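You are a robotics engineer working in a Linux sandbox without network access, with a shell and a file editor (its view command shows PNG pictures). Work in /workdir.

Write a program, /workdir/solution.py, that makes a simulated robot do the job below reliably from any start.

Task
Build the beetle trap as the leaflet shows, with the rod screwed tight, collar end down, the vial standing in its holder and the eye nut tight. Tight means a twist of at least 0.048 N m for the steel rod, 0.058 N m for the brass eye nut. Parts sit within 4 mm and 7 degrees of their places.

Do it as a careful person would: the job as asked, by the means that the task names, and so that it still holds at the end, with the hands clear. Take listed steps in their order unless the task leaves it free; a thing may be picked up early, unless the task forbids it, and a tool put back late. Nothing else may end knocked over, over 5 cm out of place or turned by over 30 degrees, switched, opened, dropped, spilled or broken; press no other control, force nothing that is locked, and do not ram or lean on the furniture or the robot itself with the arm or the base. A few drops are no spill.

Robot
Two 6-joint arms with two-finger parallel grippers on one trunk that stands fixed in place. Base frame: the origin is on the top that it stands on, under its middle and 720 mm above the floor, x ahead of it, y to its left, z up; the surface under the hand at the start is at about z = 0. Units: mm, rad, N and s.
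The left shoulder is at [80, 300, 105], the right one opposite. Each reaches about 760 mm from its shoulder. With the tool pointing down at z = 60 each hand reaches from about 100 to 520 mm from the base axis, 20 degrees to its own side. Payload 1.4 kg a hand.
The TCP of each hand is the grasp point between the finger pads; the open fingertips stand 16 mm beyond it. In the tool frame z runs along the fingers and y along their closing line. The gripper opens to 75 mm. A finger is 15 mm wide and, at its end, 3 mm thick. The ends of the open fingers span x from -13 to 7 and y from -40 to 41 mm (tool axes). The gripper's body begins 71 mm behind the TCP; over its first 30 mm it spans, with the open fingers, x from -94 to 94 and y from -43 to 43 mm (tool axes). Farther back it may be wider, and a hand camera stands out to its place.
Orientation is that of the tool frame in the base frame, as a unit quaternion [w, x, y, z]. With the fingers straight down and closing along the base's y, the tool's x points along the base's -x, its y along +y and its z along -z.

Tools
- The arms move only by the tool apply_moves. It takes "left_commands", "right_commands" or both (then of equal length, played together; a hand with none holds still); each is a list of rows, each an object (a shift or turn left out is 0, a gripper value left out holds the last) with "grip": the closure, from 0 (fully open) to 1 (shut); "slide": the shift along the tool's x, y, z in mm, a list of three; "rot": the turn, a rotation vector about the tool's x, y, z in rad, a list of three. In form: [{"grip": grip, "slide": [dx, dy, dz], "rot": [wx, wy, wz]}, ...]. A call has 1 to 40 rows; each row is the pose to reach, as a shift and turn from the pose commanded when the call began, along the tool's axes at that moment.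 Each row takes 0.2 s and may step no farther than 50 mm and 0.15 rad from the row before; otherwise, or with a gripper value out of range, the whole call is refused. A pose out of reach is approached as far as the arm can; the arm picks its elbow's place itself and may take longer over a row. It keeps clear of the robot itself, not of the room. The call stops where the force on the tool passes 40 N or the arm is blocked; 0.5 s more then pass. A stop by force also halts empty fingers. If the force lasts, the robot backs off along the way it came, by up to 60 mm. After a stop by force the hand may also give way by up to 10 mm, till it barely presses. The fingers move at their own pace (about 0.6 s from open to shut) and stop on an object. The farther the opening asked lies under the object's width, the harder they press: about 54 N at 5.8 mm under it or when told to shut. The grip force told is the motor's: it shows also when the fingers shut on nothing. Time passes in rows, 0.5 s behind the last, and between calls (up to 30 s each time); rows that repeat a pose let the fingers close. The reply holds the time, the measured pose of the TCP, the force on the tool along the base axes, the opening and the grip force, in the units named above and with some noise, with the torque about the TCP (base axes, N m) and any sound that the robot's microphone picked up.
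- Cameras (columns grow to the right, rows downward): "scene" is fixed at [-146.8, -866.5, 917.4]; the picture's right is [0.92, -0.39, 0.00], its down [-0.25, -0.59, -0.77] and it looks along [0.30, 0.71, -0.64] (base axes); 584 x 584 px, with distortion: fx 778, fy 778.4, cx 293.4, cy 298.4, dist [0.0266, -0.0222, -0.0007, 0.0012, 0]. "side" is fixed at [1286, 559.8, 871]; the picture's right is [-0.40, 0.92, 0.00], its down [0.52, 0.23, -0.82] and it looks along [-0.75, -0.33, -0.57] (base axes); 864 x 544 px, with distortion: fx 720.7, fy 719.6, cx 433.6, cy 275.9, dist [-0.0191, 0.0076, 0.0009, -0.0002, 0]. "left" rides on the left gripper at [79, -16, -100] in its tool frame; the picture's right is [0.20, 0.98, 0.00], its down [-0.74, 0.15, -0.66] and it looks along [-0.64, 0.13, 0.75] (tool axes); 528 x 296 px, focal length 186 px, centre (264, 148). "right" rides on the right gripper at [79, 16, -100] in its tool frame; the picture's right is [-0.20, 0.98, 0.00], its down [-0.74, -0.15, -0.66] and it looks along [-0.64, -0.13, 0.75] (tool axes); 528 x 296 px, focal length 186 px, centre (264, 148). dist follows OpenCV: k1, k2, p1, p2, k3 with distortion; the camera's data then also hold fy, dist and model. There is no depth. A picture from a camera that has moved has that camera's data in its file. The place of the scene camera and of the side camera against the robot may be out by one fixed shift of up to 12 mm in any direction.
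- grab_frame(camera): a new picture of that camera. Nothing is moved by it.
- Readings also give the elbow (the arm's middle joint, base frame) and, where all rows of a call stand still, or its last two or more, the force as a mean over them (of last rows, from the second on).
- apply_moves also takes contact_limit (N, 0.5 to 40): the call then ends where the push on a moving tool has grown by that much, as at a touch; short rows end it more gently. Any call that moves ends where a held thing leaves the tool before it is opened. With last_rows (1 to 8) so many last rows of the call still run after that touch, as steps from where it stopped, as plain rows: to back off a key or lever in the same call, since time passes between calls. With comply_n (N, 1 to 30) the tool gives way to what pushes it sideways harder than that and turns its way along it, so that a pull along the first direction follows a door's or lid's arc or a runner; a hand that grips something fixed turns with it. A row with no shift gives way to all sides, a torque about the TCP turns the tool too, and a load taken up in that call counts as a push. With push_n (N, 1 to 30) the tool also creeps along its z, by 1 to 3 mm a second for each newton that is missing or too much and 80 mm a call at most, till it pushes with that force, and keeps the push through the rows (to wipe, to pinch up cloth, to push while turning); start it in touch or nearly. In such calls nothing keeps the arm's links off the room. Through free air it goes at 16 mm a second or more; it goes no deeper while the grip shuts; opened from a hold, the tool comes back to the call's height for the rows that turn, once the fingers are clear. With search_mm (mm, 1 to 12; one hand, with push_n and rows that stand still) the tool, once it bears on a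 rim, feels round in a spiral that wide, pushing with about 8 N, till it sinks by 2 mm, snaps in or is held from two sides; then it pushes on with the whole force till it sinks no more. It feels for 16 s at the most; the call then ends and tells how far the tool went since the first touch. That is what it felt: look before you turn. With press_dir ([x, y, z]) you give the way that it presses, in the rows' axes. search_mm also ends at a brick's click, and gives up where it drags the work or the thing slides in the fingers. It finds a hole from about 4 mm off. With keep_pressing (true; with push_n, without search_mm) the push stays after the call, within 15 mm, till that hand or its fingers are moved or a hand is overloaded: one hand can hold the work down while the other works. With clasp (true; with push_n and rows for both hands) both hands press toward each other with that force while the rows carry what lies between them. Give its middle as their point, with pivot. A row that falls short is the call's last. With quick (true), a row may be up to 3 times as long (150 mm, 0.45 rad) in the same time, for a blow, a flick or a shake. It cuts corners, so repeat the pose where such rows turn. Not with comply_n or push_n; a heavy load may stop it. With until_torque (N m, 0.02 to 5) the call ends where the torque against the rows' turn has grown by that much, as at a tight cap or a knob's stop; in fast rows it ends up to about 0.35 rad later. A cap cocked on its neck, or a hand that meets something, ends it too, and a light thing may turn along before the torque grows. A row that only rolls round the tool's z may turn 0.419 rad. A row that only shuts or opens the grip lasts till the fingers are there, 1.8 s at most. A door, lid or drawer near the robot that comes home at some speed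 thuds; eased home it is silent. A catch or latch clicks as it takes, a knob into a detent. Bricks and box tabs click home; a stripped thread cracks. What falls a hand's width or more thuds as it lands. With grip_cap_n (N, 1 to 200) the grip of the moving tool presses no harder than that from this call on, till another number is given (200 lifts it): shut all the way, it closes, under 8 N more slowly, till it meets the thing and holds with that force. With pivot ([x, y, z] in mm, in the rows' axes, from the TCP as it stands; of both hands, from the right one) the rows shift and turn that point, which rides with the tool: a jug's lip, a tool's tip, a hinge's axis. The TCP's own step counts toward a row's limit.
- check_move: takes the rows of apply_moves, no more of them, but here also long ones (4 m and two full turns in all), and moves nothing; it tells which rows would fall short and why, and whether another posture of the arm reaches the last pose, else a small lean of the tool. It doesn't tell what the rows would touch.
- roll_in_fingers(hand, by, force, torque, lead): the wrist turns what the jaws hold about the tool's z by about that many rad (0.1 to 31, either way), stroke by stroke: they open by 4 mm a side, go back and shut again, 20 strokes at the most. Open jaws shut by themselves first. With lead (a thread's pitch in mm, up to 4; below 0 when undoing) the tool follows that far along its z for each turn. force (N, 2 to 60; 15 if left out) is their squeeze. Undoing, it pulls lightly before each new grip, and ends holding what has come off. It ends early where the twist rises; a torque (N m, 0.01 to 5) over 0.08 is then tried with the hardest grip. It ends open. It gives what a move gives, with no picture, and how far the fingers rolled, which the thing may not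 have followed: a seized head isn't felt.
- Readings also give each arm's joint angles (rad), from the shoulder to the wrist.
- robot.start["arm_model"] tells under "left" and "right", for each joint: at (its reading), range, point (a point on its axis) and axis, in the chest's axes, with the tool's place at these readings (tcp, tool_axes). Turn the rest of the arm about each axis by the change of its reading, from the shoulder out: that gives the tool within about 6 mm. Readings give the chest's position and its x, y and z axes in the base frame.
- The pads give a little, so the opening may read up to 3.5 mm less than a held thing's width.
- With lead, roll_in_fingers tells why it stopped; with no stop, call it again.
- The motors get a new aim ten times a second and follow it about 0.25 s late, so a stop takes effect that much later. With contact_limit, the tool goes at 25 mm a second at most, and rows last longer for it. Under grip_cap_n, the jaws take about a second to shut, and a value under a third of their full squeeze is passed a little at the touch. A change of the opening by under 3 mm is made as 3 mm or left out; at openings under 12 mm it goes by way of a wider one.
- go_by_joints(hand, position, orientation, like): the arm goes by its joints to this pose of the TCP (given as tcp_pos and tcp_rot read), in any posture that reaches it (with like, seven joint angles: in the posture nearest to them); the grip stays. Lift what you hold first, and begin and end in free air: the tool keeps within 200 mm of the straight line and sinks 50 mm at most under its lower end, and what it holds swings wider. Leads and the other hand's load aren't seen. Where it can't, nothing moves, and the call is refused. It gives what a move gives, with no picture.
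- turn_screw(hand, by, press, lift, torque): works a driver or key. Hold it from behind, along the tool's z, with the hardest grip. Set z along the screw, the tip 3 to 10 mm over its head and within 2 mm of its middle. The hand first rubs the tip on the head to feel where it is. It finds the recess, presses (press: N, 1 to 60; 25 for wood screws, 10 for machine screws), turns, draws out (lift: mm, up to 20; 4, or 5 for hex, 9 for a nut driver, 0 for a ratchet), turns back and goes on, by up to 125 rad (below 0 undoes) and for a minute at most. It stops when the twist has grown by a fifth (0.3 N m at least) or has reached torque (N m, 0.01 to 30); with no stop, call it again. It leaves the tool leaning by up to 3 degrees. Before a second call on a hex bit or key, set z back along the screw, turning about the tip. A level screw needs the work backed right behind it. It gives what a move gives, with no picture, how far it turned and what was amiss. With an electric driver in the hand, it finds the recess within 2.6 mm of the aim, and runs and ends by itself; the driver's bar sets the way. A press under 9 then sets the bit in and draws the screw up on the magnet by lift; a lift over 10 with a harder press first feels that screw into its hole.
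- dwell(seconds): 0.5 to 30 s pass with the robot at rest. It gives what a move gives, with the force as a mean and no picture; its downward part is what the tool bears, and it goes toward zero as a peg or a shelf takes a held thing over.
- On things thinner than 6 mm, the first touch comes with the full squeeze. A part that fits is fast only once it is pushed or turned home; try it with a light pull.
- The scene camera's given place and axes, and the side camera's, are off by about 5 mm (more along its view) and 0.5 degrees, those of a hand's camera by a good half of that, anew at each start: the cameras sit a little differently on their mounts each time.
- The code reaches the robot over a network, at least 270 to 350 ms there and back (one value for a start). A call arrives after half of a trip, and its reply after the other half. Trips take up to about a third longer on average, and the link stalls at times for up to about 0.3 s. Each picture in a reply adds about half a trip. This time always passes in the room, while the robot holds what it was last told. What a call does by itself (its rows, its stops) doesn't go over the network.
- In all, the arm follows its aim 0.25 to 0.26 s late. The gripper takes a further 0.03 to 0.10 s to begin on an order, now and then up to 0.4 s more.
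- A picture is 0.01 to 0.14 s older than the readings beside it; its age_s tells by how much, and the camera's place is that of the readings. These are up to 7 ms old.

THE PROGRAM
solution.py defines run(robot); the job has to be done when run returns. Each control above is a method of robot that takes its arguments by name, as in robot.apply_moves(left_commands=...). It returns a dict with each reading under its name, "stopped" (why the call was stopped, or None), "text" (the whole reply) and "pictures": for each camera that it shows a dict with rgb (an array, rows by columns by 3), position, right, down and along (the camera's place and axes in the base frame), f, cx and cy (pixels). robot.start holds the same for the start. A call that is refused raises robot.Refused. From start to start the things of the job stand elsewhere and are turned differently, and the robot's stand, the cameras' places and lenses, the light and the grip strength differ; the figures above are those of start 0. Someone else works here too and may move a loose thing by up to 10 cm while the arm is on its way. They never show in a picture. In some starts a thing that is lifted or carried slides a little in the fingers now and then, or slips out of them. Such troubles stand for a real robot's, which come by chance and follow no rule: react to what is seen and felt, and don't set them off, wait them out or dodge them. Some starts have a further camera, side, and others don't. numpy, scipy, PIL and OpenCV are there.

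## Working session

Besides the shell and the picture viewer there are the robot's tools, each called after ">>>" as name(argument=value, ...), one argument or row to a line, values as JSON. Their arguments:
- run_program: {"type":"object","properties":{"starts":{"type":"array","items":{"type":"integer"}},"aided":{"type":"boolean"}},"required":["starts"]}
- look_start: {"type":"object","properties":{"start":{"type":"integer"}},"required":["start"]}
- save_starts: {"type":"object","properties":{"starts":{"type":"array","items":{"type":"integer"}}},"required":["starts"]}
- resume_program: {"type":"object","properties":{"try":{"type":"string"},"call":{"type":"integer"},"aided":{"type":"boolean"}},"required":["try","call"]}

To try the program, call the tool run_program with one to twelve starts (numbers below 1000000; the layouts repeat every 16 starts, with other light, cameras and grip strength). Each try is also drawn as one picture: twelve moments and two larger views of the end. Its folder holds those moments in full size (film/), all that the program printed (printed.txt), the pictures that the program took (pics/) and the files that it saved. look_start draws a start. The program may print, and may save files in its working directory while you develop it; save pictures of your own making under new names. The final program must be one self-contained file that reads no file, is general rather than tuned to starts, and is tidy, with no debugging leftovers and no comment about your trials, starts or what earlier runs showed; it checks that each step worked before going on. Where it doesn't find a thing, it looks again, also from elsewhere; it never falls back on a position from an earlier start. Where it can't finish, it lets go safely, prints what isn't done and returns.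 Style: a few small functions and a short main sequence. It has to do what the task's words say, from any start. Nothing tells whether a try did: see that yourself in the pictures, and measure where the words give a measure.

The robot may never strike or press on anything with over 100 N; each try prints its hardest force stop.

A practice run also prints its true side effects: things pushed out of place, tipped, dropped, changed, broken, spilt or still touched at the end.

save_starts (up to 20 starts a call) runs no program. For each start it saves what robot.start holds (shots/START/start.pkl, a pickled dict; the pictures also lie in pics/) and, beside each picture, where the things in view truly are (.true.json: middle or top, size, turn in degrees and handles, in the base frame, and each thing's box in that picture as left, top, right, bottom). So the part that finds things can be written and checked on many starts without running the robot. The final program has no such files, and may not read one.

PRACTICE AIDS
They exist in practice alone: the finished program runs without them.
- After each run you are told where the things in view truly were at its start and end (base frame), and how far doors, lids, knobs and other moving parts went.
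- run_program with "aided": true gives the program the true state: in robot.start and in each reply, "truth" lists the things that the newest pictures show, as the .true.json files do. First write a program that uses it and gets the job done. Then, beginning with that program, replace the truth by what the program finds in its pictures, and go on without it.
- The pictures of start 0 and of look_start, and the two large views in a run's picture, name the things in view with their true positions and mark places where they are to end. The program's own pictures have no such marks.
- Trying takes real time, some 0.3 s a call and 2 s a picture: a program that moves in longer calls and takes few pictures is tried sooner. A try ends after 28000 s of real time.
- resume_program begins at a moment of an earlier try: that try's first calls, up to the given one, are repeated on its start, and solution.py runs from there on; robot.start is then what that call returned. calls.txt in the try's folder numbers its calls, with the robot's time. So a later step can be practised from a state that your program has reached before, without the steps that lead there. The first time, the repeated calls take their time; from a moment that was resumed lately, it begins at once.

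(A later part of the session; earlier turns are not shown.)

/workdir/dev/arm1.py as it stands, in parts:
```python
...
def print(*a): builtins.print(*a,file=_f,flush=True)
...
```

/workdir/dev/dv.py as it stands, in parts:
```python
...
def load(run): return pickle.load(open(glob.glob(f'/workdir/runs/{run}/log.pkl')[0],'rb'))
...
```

```bash
cd /workdir; ./py - <<'E'
from dv import *
s,L,K=load('029_start1')
for m,k,d in L[854:856]: print(m,[x for x in d if x!='truth'])
s,L,K=load('022_start1')
print([x for x in L[20][2]]);print(L[20][2]['text'][:900])
T=np.array([d['left_wrist_torque'] for m,k,d in L[3:17]]);print(T.std(0));T=np.array([d['left_wrist_torque'] for m,k,d in L[17:25]]);print(T.std(0))
E
sed -n '/^def insert/,$p' src/80_build.py | grep -v '#D$'
```

```text
apply_moves ['stopped', 'text', 't', 'left_tcp_pos', 'left_tcp_rot', 'left_contact_force', 'left_wrist_torque', 'left_opening', 'left_grasp_force', 'left_joint angles', 'left_elbow', 'right_tcp_pos', 'right_tcp_rot', 'right_contact_force', 'right_wrist_torque', 'right_opening', 'right_grasp_force', 'right_joint angles', 'right_elbow', "left joints allow a turn about the tool's z of", 'chest position', 'chest axes', 'pictures']
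apply_moves ['stopped', 'text', 't', 'left_tcp_pos', 'left_tcp_rot', 'left_contact_force', 'left_wrist_torque', 'left_opening', 'left_grasp_force', 'left_joint angles', 'left_elbow', 'right_tcp_pos', 'right_tcp_rot', 'right_contact_force', 'right_wrist_torque', 'right_opening', 'right_grasp_force', 'right_joint angles', 'right_elbow', "left joints allow a turn about the tool's z of", 'chest position', 'chest axes', 'pictures']
['stopped', 'text', 't', 'left_tcp_pos', 'left_tcp_rot', 'left_contact_force', 'left_mean force', 'left_wrist_torque', 'left_opening', 'left_grasp_force', 'left_joint angles', 'left_elbow', 'right_tcp_pos', 'right_tcp_rot', 'right_contact_force', 'right_mean force', 'right_wrist_torque', 'right_opening', 'right_grasp_force', 'right_joint angles', 'right_elbow', 'chest position', 'chest axes', 'truth', 'pictures']
t: 26.7
left_tcp_pos: [357.2, 30.5, 202.0]
left_tcp_rot: [0.59, 0.194, 0.769, -0.154]
left_contact_force: [-0.2, 0.4, 0.5]
left_mean force: [0.41, 0.66, 1.07]
left_wrist_torque: [0.08, 0.03, -0.03]
left_opening: 75.2
left_grasp_force: 0.0
left_joint angles: [0.869, -0.311, 0.0, 2.316, -0.159, 1.923, 0.106]
left_elbow: [21.0, 345.9, 356.0]
right_tcp_pos: [399.2, -296.4, 118.9]
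right_tcp_rot: [-0.015, -0.002, 1.0, 0.003]
right_contact_force: [-0.9, -0.2, -0.5]
right_mean force: [0.43, 0.04, 0.0]
right_wrist_torque: [-0.02, -0.01, -0.02]
right_opening: 75.2
right_grasp_force: 0.0
right_joint angles: [0.007, 0.464, 0.0, 1.279, 1.426, 1.566, 0.003]
right_elbow: [198.0, -299.0, 340.9]
chest position: [-0.0, 0.0, 105.0]
chest axes: [[1.0, 0.0, 0.0], [0.0, 1.0, 0.0], [0.0, 0.0, 1.0]]
[0.02 0.02 0.02]
[0.03 0.02 0.02]
def insert(arm, yaw, mouth, extent, depth):
    """Lines the held part up over a point of the trap and lowers it in by a depth."""
    def over(height):
        return upright(arm.hold, at(arm.table.trap.pose, mouth + height * Z), yaw)

    def offset():
        return at(arm.pose @ arm.hold) - at(arm.table.trap.pose, mouth)

    travel(arm, over(55 if arm.load.shape is ROD else 20))
    for attempt in range(5):
        for look, height in enumerate((12, 5, 5, 5)[min(attempt, 1):]):
            arm.settle(over(height), at(arm.hold), 2, 3)
            if gauge(arm, watch(arm, mouth, yaw, attempt + look == 0), mouth, extent) < 2 < 12 - height:
                break
        arm.settle(over(2.5), at(arm.hold), 1, 3)
        shift = ORIGIN
        for k in range(10):  # on the rim, the part slides to and fro till it sinks
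            arm.move(shifted(over(-7), shift), 1.5)
            if offset()[2] < -3.3:
                arm.move(shifted(over(-depth), offset() * FLAT), 2, push=0.5)
            if offset()[2] < -0.6 * depth:
                return
            shift = np.clip(shift + 1.1 * np.sqrt(k) * heading(2.4 * k) - offset(), -6, 6) * FLAT
        arm.follow([over(0), over(6), over(9)])
    raise Trouble(f"the {arm.load.shape.name} doesn't go on")


def lower(arm, yaw, seat):
    """Takes a threaded part down the rod to its seat, or as far as the hand can go along."""
    trap = arm.table.trap
    park(arm.other)
    room, poses = Room(arm), [upright(arm.hold, at(arm.pose @ arm.hold), yaw)]
    start = at(inv(trap.pose) @ arm.pose @ arm.hold)[2] - seat[2]
    for height in np.arange(0, start, 4)[::-1]:
        pose = upright(arm.hold, at(trap.pose, seat + height * Z), yaw)
        joints = arm.solve(pose, 0.02)
        if joints is None:
            break
        balls = arm_balls(arm, joints, arm.opening)[:-5]
        if room.gaps(balls[balls[:, 3] > 15]).min() < 6:
            break
        poses.append(pose)
    arm.follow(poses[1:] or poses)


def standing(table, part, seat):
    """Looks at a part that has been put on. Tells how far above its seat it stands."""
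    trap, shape = table.trap, part.shape
    local, detail = frame(seat, turn(Z * bearing(part.pose[:, 0]))), trap.shape.around(seat, 75)
    spins = range(-60, 61, 6) if shape is HOLDER else range(0, 180, 10) if shape in SCREWS else [0]
    shifts = lattice((Z, 12, 0.6), (X, 1, 1), (Y, 1, 1)) + 6 * Z
    for side in (0, 0.7, -0.7):
        for view in close_ups(table, at(trap.pose, seat + 12 * Z), 40,
                              (side, 0.8 if seat[2] < 50 else 0.45)):
            seen, sure = spot(view, detail, trap.pose, [(shape, trap.pose @ local)], 12)
            others = [(trap.shape, seen)]
            pose = best(sweep(shape, seen @ local @ frame(ORIGIN, turn(Z * spin * DEG)), [view],
                              shifts, others) for spin in spins)[0]
            pose, score = fit(shape, pose, [view], [0.5, 0.5, 2, 0.02, 0.02, 0.1], others)
            if sure > 0.35 and score + coloured(shape, pose, [view], others) / 2 > 0.55:
                place = view.on_level(view.pixels(at(seen, seat)), at(trap.pose, seat)[2])
                trap.pose, part.pose = frame(place - seat), pose
                return at(inv(seen) @ pose)[2] - seat[2]
    raise Trouble(f"the {shape.name} is not to be seen in its place")


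def absorb(table, part, seat):
    """From now on the part counts as a piece of the trap."""
    local = frame(seat, turn(Z * bearing(part.pose[:, 0])))
    table.parts.remove(part)
    table.trap.shape = table.trap.shape.joined(part.shape, local)
    table.seats[part.shape] = local


def finish(arm, seat):
    part = arm.load
    release(arm)
    arm.table.trap.pose = arm.table.rested(CUP, arm.table.trap.pose)
    part.pose = shifted(arm.pose @ arm.hold, at(arm.table.trap.pose, seat) - at(arm.pose @ arm.hold))
    if abs(standing(arm.table, part, seat)) > 4:
        print(f"The {part.shape.name} may not be quite down in its place.")
    absorb(arm.table, part, seat)


def stack(table, shape, level):
    arm, yaw = fetch(table, shape, ROD_END)
    insert(arm, yaw, ROD_END, 42, 14)
    lower(arm, yaw, level * Z)
    finish(arm, level * Z)


def stand_vial(table):
    seat = at(table.seats[HOLDER] @ SOCKET)
    arm, yaw = fetch(table, VIAL, seat + SOCKET_DEPTH * Z)
    insert(arm, yaw, seat + SOCKET_DEPTH * Z, 24, SOCKET_DEPTH)
    finish(arm, seat)


def set_rod(table):
    """Stands the rod in the cup's boss, collar end down, and starts its thread."""
    arm, yaw = fetch(table, ROD, BOSS)
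    insert(arm, yaw + 0.3, BOSS, 60, THREAD_DEPTH)
    foot = at(arm.pose @ arm.hold)
    arm.follow([upright(arm.hold, foot, yaw + angle) for angle in np.arange(0.3, -0.7, -0.1)])
    absorb(table, arm.load, ROD_FOOT)
    release(arm)


def set_nut(table, level):
    arm, yaw = fetch(table, NUT, ROD_END)
    insert(arm, yaw, ROD_END, 42, THREAD_DEPTH)
    arm.follow([upright(arm.hold, at(arm.pose @ arm.hold), yaw)])
    absorb(table, arm.load, level * Z)
    release(arm)


def stroke(arm, yaws, home, screw, push):
    """Turns the open hand back round the trap, grips, turns forward and opens.

    Tells how far the hand was forced aside, as it is when a tight thread takes the trap along.
    """
    def arc(end):
        return [frame(place + height * Z, aim(yaw, pitch * DEG)) @ frame(-4 * Z)
                for place, yaw in zip(np.linspace(at(trap.pose), end, len(yaws)), yaws)]

    trap, (height, width, pitch, force, _) = arm.table.trap, SCREWS[screw]
    poses = arc(at(trap.pose))
    arm.follow(line(arm.goal, poses[-1])[:-1] + poses[::-1])
    arm.settle(poses[0], within=1.5, tries=2)
    arm.grip(0, force)
    if abs(arm.opening - width) > 4:
        raise Trouble(f"the fingers missed the {screw.name}")
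    poses, pinch = arc(home), at(inv(arm.pose) @ trap.pose, height * Z) * [1, 0, 1]
    for stage in np.array_split(poses, 3 if push else 1):
        arm.follow(stage, push)
        aside = norm((at(arm.pose) - at(stage[-1])) * FLAT)
        if aside > FORCED:
            break
    if push:
        arm.follow(stage[-1:])
    trap.pose = shifted(trap.pose, (at(arm.pose, pinch) - at(trap.pose)) * FLAT)
    arm.grip(width + 2 * SPARE)
    return aside


def tighten(table, screw):
    """Screws the rod or the nut home. The last strokes press the trap down so that it resists."""
    arm, home = table.builder, at(table.trap.pose)
    height, width, pitch, _, turns = SCREWS[screw]
    poses = {yaw: frame(home + height * Z, aim(yaw, pitch * DEG))
             for yaw in bearing(home - arm.foot) + np.linspace(HALF_STROKE, -HALF_STROKE, 15)}
    yaws = [yaw for yaw in poses if arm.solve(poses[yaw], 0.06) is not None]
    park(arm.other)
    arm.grip(width + 2 * SPARE)
    travel(arm, poses[yaws[-1]] @ frame(-55 * Z))
    sweep_angle = yaws[0] - yaws[-1]
    for turned in np.arange(0, turns + 1, sweep_angle / (2 * np.pi)):
        last = turned > turns - 0.5
        aside = stroke(arm, yaws, home, screw, 5 * last)
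        if last and aside > FORCED:
            break
    withdraw(arm)
```

```bash
cd /workdir && ls . src dev && wc -l src/*.py && cat mk lg py && cat src/10_geom.py src/20_arm.py
```

```text
.:
__pycache__
dev
lg
mk
pics
py
runs
shots
solution.py
src
start0
tab.py

dev:
arm0.py
arm1.py
ba0.py
base0.py
drift.py
dry.py
dv.py
e10.py
e11.py
e12.py
e13.py
e14.py
e15.py
e16.py
e2.py
e3.py
e4.py
e5.py
e6.py
e7.py
e8.py
e9.py
eng0.py
find0.py
g0.py
hook.py
hook_old.py
kin.py
lib.py
pics.py
plan0.py
sub.py
tr.py
ut.py

src:
10_geom.py
20_arm.py
30_view.py
35_calib.py
40_shape.py
50_room.py
60_find.py
65_look.py
70_hand.py
80_build.py
90_main.py
  106 src/10_geom.py
  199 src/20_arm.py
  108 src/30_view.py
  106 src/35_calib.py
  255 src/40_shape.py
  195 src/50_room.py
  183 src/60_find.py
   87 src/65_look.py
  171 src/70_hand.py
  232 src/80_build.py
   51 src/90_main.py
 1693 total
#!/bin/bash
# [STOP=n] [SPY=1] mk [experiment.py] [try call]
cd /workdir
{ for f in src/*.py; do cat $f; echo; echo; done; [ -n "$1" ] && [ "$1" != - ] && cat dev/$1; echo; if [ -n "$2" ]; then echo "REPLAY=('$2',$3)"; else echo REPLAY=None; fi; echo "STOP=${STOP:-99};SPY=${SPY:-0};PATIENCE=${PAT:-9}"; cat dev/hook.py; } > solution.py
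python3 -m py_compile solution.py
#!/bin/bash
# lg run [extra exclusions]
grep -v "cand\|\] board\|route\|vantage\|settled\|leaflet\|SURVEYED${2:+\\|$2}" /workdir/runs/$1/out.txt | sed 's/  */ /g;s/\.0\b//g;s/\[ /[/g;s/ \]/]/g' | cut -c1-${W:-170}
#!/bin/bash
OMP_NUM_THREADS=1 OPENBLAS_NUM_THREADS=1 PYTHONPATH=/workdir/dev:$PYTHONPATH exec python3 "$@"
"""Builds the beetle trap: rod, strainer, spacers and funnels, holder, vial, roof and eye nut.

The hand cameras first calibrate the arms and map the table. Every part is then found by fitting
its outline to the pictures. One hand carries a part while the other watches from the side.
Poses are 4 x 4 matrices in the base frame; lengths are in mm and angles in rad.
"""
import itertools
from copy import copy
from functools import cached_property

import cv2
import numpy as np
from numpy.linalg import inv, norm
from scipy import ndimage, sparse
from scipy.spatial.distance import cdist
from scipy.spatial.transform import Rotation

# ---------------------------------------------------------------- geometry

X, Y, Z = np.eye(3)
ORIGIN = np.zeros(3)
FLAT = np.array([1.0, 1.0, 0.0])
DEG = np.pi / 180


class Trouble(Exception):
    """A step did not work."""


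def unit(v):
    return v / (norm(v, axis=-1, keepdims=True) + 1e-12)


def turn(vector):
    return cv2.Rodrigues(np.asarray(vector, float))[0]


def turn_of(matrix):
    return Rotation.from_matrix(matrix[:3, :3]).as_rotvec()


def frame(place=ORIGIN, axes=np.eye(3)):
    pose = np.eye(4)
    pose[:3, :3], pose[:3, 3] = axes[:3, :3], place
    return pose


def at(pose, points=ORIGIN):
    """Points given in a pose's frame, in the frame that the pose is given in."""
    return np.asarray(points, float) @ pose[:3, :3].T + pose[:3, 3]


def shifted(pose, shift):
    return frame(at(pose) + shift, pose)


def swung(pose, vector, pivot):
    """The pose turned about a point."""
    return frame(pivot, turn(vector)) @ shifted(pose, -pivot)


def gap(pose, target):
    """The shift and the turn that lead from a pose to a target."""
    return np.r_[at(target) - at(pose), turn_of(target[:3, :3] @ pose[:3, :3].T)]


def nudged(pose, change):
    return frame(at(pose) + change[:3], turn(change[3:]) @ pose[:3, :3])


def leverage(pivot, pose):
    """How a pose shifts and turns with a small shift and turn of a pivot that carries it."""
    matrix = np.eye(6)
    matrix[:3, 3:] = np.cross(np.eye(3), at(pose) - at(pivot)).T
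    return matrix


def line(start, end, step=30.0, angle=0.12):
    change = gap(start, end)
    count = int(max(norm(change[:3]) / step, norm(change[3:]) / angle)) + 1
    return [nudged(start, change * (k + 1) / count) for k in range(count)]


def bearing(vector):
    return np.arctan2(vector[1], vector[0])


def heading(angle):
    return np.array([np.cos(angle), np.sin(angle), 0.0])


def wrapped(angle):
    return (angle + np.pi) % (2 * np.pi) - np.pi


def lean(axis, onto=Z):
    """The shortest turn that takes one unit vector to another."""
    normal = np.cross(axis, onto)
    return unit(normal) * np.arctan2(norm(normal), axis @ onto)


def aim(yaw, pitch, roll=0.0):
    """Tool axes: straight down, rolled, then pitched forward in the direction yaw."""
    return turn(Z * yaw) @ turn(Y * (np.pi - pitch)) @ turn(Z * roll)


# ---------------------------------------------------------------- arms

JOINT_AXES = np.array([Z, Y, Y, Y, Z, X])
LINKS = np.array([[20.2, 0, 105.1], [0, 0, 264], [244.9, 0, 59.8], [73.8, 0, 0], [0, 0, 0],
                  [166.4, 0, -44.1]])
LOWEST = np.array([-2.55, -1.5, -1.1, -1.52, -1.51, -2.03])
HIGHEST = np.array([2.55, 2.03, 1.46, 1.52, 1.51, 2.03])
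SAG = np.array([0, 0.45, 0, 0.85, 1.5, 0]) * DEG / 300
BACKLASH = np.array([0.11, 0, 0, 0, 0.05, 0.04]) * DEG
STIFFNESS = np.array([80, 80, 80, 10, 10, 10]) * 1000
FULL_OPENING = 75.0


def chain(base, joints):
    """The tool's pose, the joints' places and the Jacobian of an arm."""
    place, axes, places, directions = base[:3, 3], base[:3, :3], [], []
    for axis, link, angle in zip(JOINT_AXES, LINKS, joints):
        places.append(place)
        directions.append(axes @ axis)
        axes = axes @ turn(axis * angle)
        place = place + axes @ link
    jacobian = np.hstack([np.cross(directions, place - places), directions]).T
    return frame(place, axes[:, ::-1] * [-1, 1, 1]), np.array(places), jacobian


def posture(base, pose):
    """The joint angles that put the tool at a pose. Too far a pose overstretches the elbow."""
    pose = inv(base) @ pose
    flange = pose[:3, 2::-1] * [1, 1, -1]
    wrist = at(pose) - flange @ LINKS[5]
    facing = turn(-bearing(wrist) * Z)
    flange = facing @ flange
    pitch = np.arctan2(-flange[2, 0], flange[0, 0])
    span = facing @ wrist - LINKS[0] - turn(pitch * Y) @ LINKS[3]
    span, upper, fore = (way[2] + 1j * way[0] for way in (span, LINKS[1], LINKS[2]))
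    cosine = (abs(span) ** 2 - abs(upper) ** 2 - abs(fore) ** 2) / abs(2 * upper * fore)
    elbow = np.arccos(np.clip(cosine, -1, 1)) - np.angle(fore)
    shoulder = np.angle(span / (upper + fore * np.exp(1j * elbow)))
    return np.array([bearing(wrist), shoulder, elbow, pitch - shoulder - elbow,
                     np.arcsin(flange[1, 0]), np.arctan2(-flange[1, 2], flange[1, 1])])


class Arm:
    """One arm. Its poses and joints are true ones; told, sent and motors are the robot's own."""

    def __init__(self, robot, name, table=None):
        self.robot, self.name, self.table = robot, name, table
        self.side = 1 if name == "left" else -1
        self.foot = np.array([60.0, 300.0 * self.side, 0.0])
        self.motors, self.slack, self.lead = np.zeros((3, 6))
        self.load = self.hold = self.other = None
        self.read(robot.start)
        self.home, self.sent, self.in_step = self.motors, self.told, False
        self.correct(np.zeros(6), np.zeros(6), np.zeros(6))

    def correct(self, offsets, mount_error, base_error):
        lens = [[0.2031 * self.side, 0.9792, 0], [-0.7386, 0.153 * self.side, -0.6565],
                [-0.6428, 0.1336 * self.side, 0.7543]]
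        lens = Rotation.from_matrix(np.transpose(lens)).as_matrix()
        self.mount = nudged(frame([78.5, -16.5 * self.side, -100.1], lens), mount_error)
        self.offsets = offsets
        anchor = frame(at(chain(frame(self.foot), self.home)[0]), turn(-0.8 * DEG * Y))
        reach = at(chain(frame(), self.home + self.bend(self.home))[0])
        self.base = nudged(anchor, base_error) @ frame(-reach)

    def bend(self, motors):
        """How far the joints stand from their motors, by offset and by the hand's weight."""
        pose, places, jacobian = chain(frame(), motors)
        levers = np.cross(jacobian[3:].T, at(pose, [-44, 0, -100]) - places)[:, 2]
        return self.offsets - SAG * levers

    def read(self, reply):
        self.reply = reply
        a = reply[self.name + "_joint angles"]
        motors = np.array([-self.side * a[0], a[1], a[3] - np.pi / 2, a[4],
                           self.side * (a[5] - np.pi / 2), -self.side * a[6]])
        pose, _, jacobian = chain(frame(self.foot), motors)
        self.told = frame(reply[self.name + "_tcp_pos"], pose)
        motors += np.linalg.pinv(jacobian[:3]) @ (at(self.told) - at(pose))
        self.slack = np.clip(self.slack + self.motors - motors, -BACKLASH, BACKLASH)
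        self.motors = motors
        self.opening = reply[self.name + "_opening"]
        self.force = np.array(reply[self.name + "_contact_force"])

    @property
    def joints(self):
        return self.motors + self.bend(self.motors) + self.slack

    @property
    def pose(self):
        return chain(self.base, self.joints)[0]

    @property
    def wanted(self):
        """The true joint angles that the last command stands for."""
        motors = posture(frame(self.foot), self.sent)
        return motors + self.bend(motors) - self.lead

    @property
    def goal(self):
        return chain(self.base, self.wanted)[0]

    def solve(self, pose, margin=0.0):
        """The true joint angles for a pose, or None where it is out of reach."""
        joints = posture(self.base, pose)
        return joints if self.leeway(joints) > margin else None

    def leeway(self, joints):
        return np.minimum(joints - self.offsets - LOWEST, HIGHEST + self.offsets - joints).min()

    def heed(self, reply):
        """Takes in a reply. Tells whether the call ran to its end."""
        for arm in (self, self.other):
            arm.read(reply)
            if reply["stopped"] or any(arm.name + " hand out of reach" in key for key in reply):
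                arm.sent, arm.in_step = arm.told, False
        for arm in (self, self.other):
            if arm.load and arm.opening < 3:
                part, arm.load = arm.load, None
                part.pose = self.table.rested(part.shape, arm.pose @ arm.hold)
                raise Trouble(f"the {part.shape.name} slipped out of the fingers")
        return self.sent is not self.told

    def rows(self, postures):
        """The robot's rows for a list of true joint angles, and the pose that they end at."""
        poses = [chain(frame(self.foot), q + self.lead - self.bend(q - self.offsets))[0]
                 for q in postures]
        steps = [inv(self.sent) @ pose for pose in poses]
        return [{"slide": at(s).tolist(), "rot": turn_of(s).tolist()} for s in steps], poses[-1]

    def allows(self, postures):
        reply = self.robot.check_move(**{self.name + "_commands": self.rows(postures)[0]})
        return "short" not in reply["text"]

    def play(self, postures, opening=None, **options):
        """Runs through a list of true joint angles, one a row. Tells whether it got to the end."""
        for first in range(0, len(postures), 40):
            rows, last = self.rows(postures[first:first + 40])
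            if opening is not None:
                rows[0]["grip"] = float(np.clip(1 - opening / FULL_OPENING, 0, 1))
            reply = self.robot.apply_moves(**{self.name + "_commands": rows}, **options)
            self.sent = last
            if not self.heed(reply):
                return False
        return True

    def follow(self, poses, push=0.0, **options):
        """Runs through poses, with the soft joints strained so as to push down by so many N."""
        postures = [self.solve(pose, -0.012) for pose in poses]
        if any(joints is None for joints in postures):
            raise Trouble(f"the {self.name} arm can't reach {at(poses[-1]).round()}")
        postures = [q - push * chain(self.base, q)[2][2] / STIFFNESS for q in postures]
        return self.play(self.glide(self.wanted, postures[0])[:-2] + postures, **options)

    def move(self, pose, step=30.0, angle=0.12, **options):
        return self.follow(line(self.goal, pose, step, angle), **options)

    def settle(self, pose, point=ORIGIN, within=1.0, tries=6):
        """Leads the joints till a point of the hand has truly come to its place in a pose."""
        if not self.move(pose, 12, 0.06):
            raise Trouble(f"the {self.name} arm was stopped near {at(pose).round()}")
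        for n in range(tries):
            if norm((at(self.pose, point) - at(pose, point)) * [1, 1, 0.5]) < within:
                break
            self.lead += np.clip(self.wanted - self.joints, -0.05, 0.05) * max(0.8 - 0.15 * n, 0.4)
            self.follow([pose])
        note('settled', n, at(self.pose, point) - at(pose, point), gap(self.pose, pose)[3:] / DEG, self.lead * 1000)  #D

    def grip(self, opening, force=200):
        row = {"grip": float(np.clip(1 - opening / FULL_OPENING, 0, 1))}
        self.heed(self.robot.apply_moves(**{self.name + "_commands": [row]}, grip_cap_n=force))

    def glide(self, start, end, pace=1.0):
        """Postures on the straight way through joint space, a row apart."""
        count = 1
        while True:
            postures = np.linspace(start, end, count + 1)
            poses = [chain(self.base, q)[0] for q in postures]
            steps = np.array([gap(a, b) for a, b in zip(poses, poses[1:])])
            excess = max(norm(steps[:, :3], axis=1).max() / 44,
                         norm(steps[:, 3:], axis=1).max() / 0.138) / pace
            if excess <= 1:
                return [*postures[1:-1], end + (start - end) / count / 3, end]
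            count = int(count * excess) + 1

    def get_in_step(self):
        """After a stop the robot's own command is unknown; an absolute move sets it anew."""
        if not self.in_step:
            x, y, z, w = Rotation.from_matrix(self.sent[:3, :3]).as_quat().tolist()
            try:
                self.heed(self.robot.go_by_joints(hand=self.name, orientation=[w, x, y, z],
                                                  position=at(self.sent).tolist()))
                self.in_step = True
            except self.robot.Refused:
                pass

    def look(self):
        picture = self.robot.grab_frame(camera=self.name)["pictures"][self.name]
        return View(picture, self)
```

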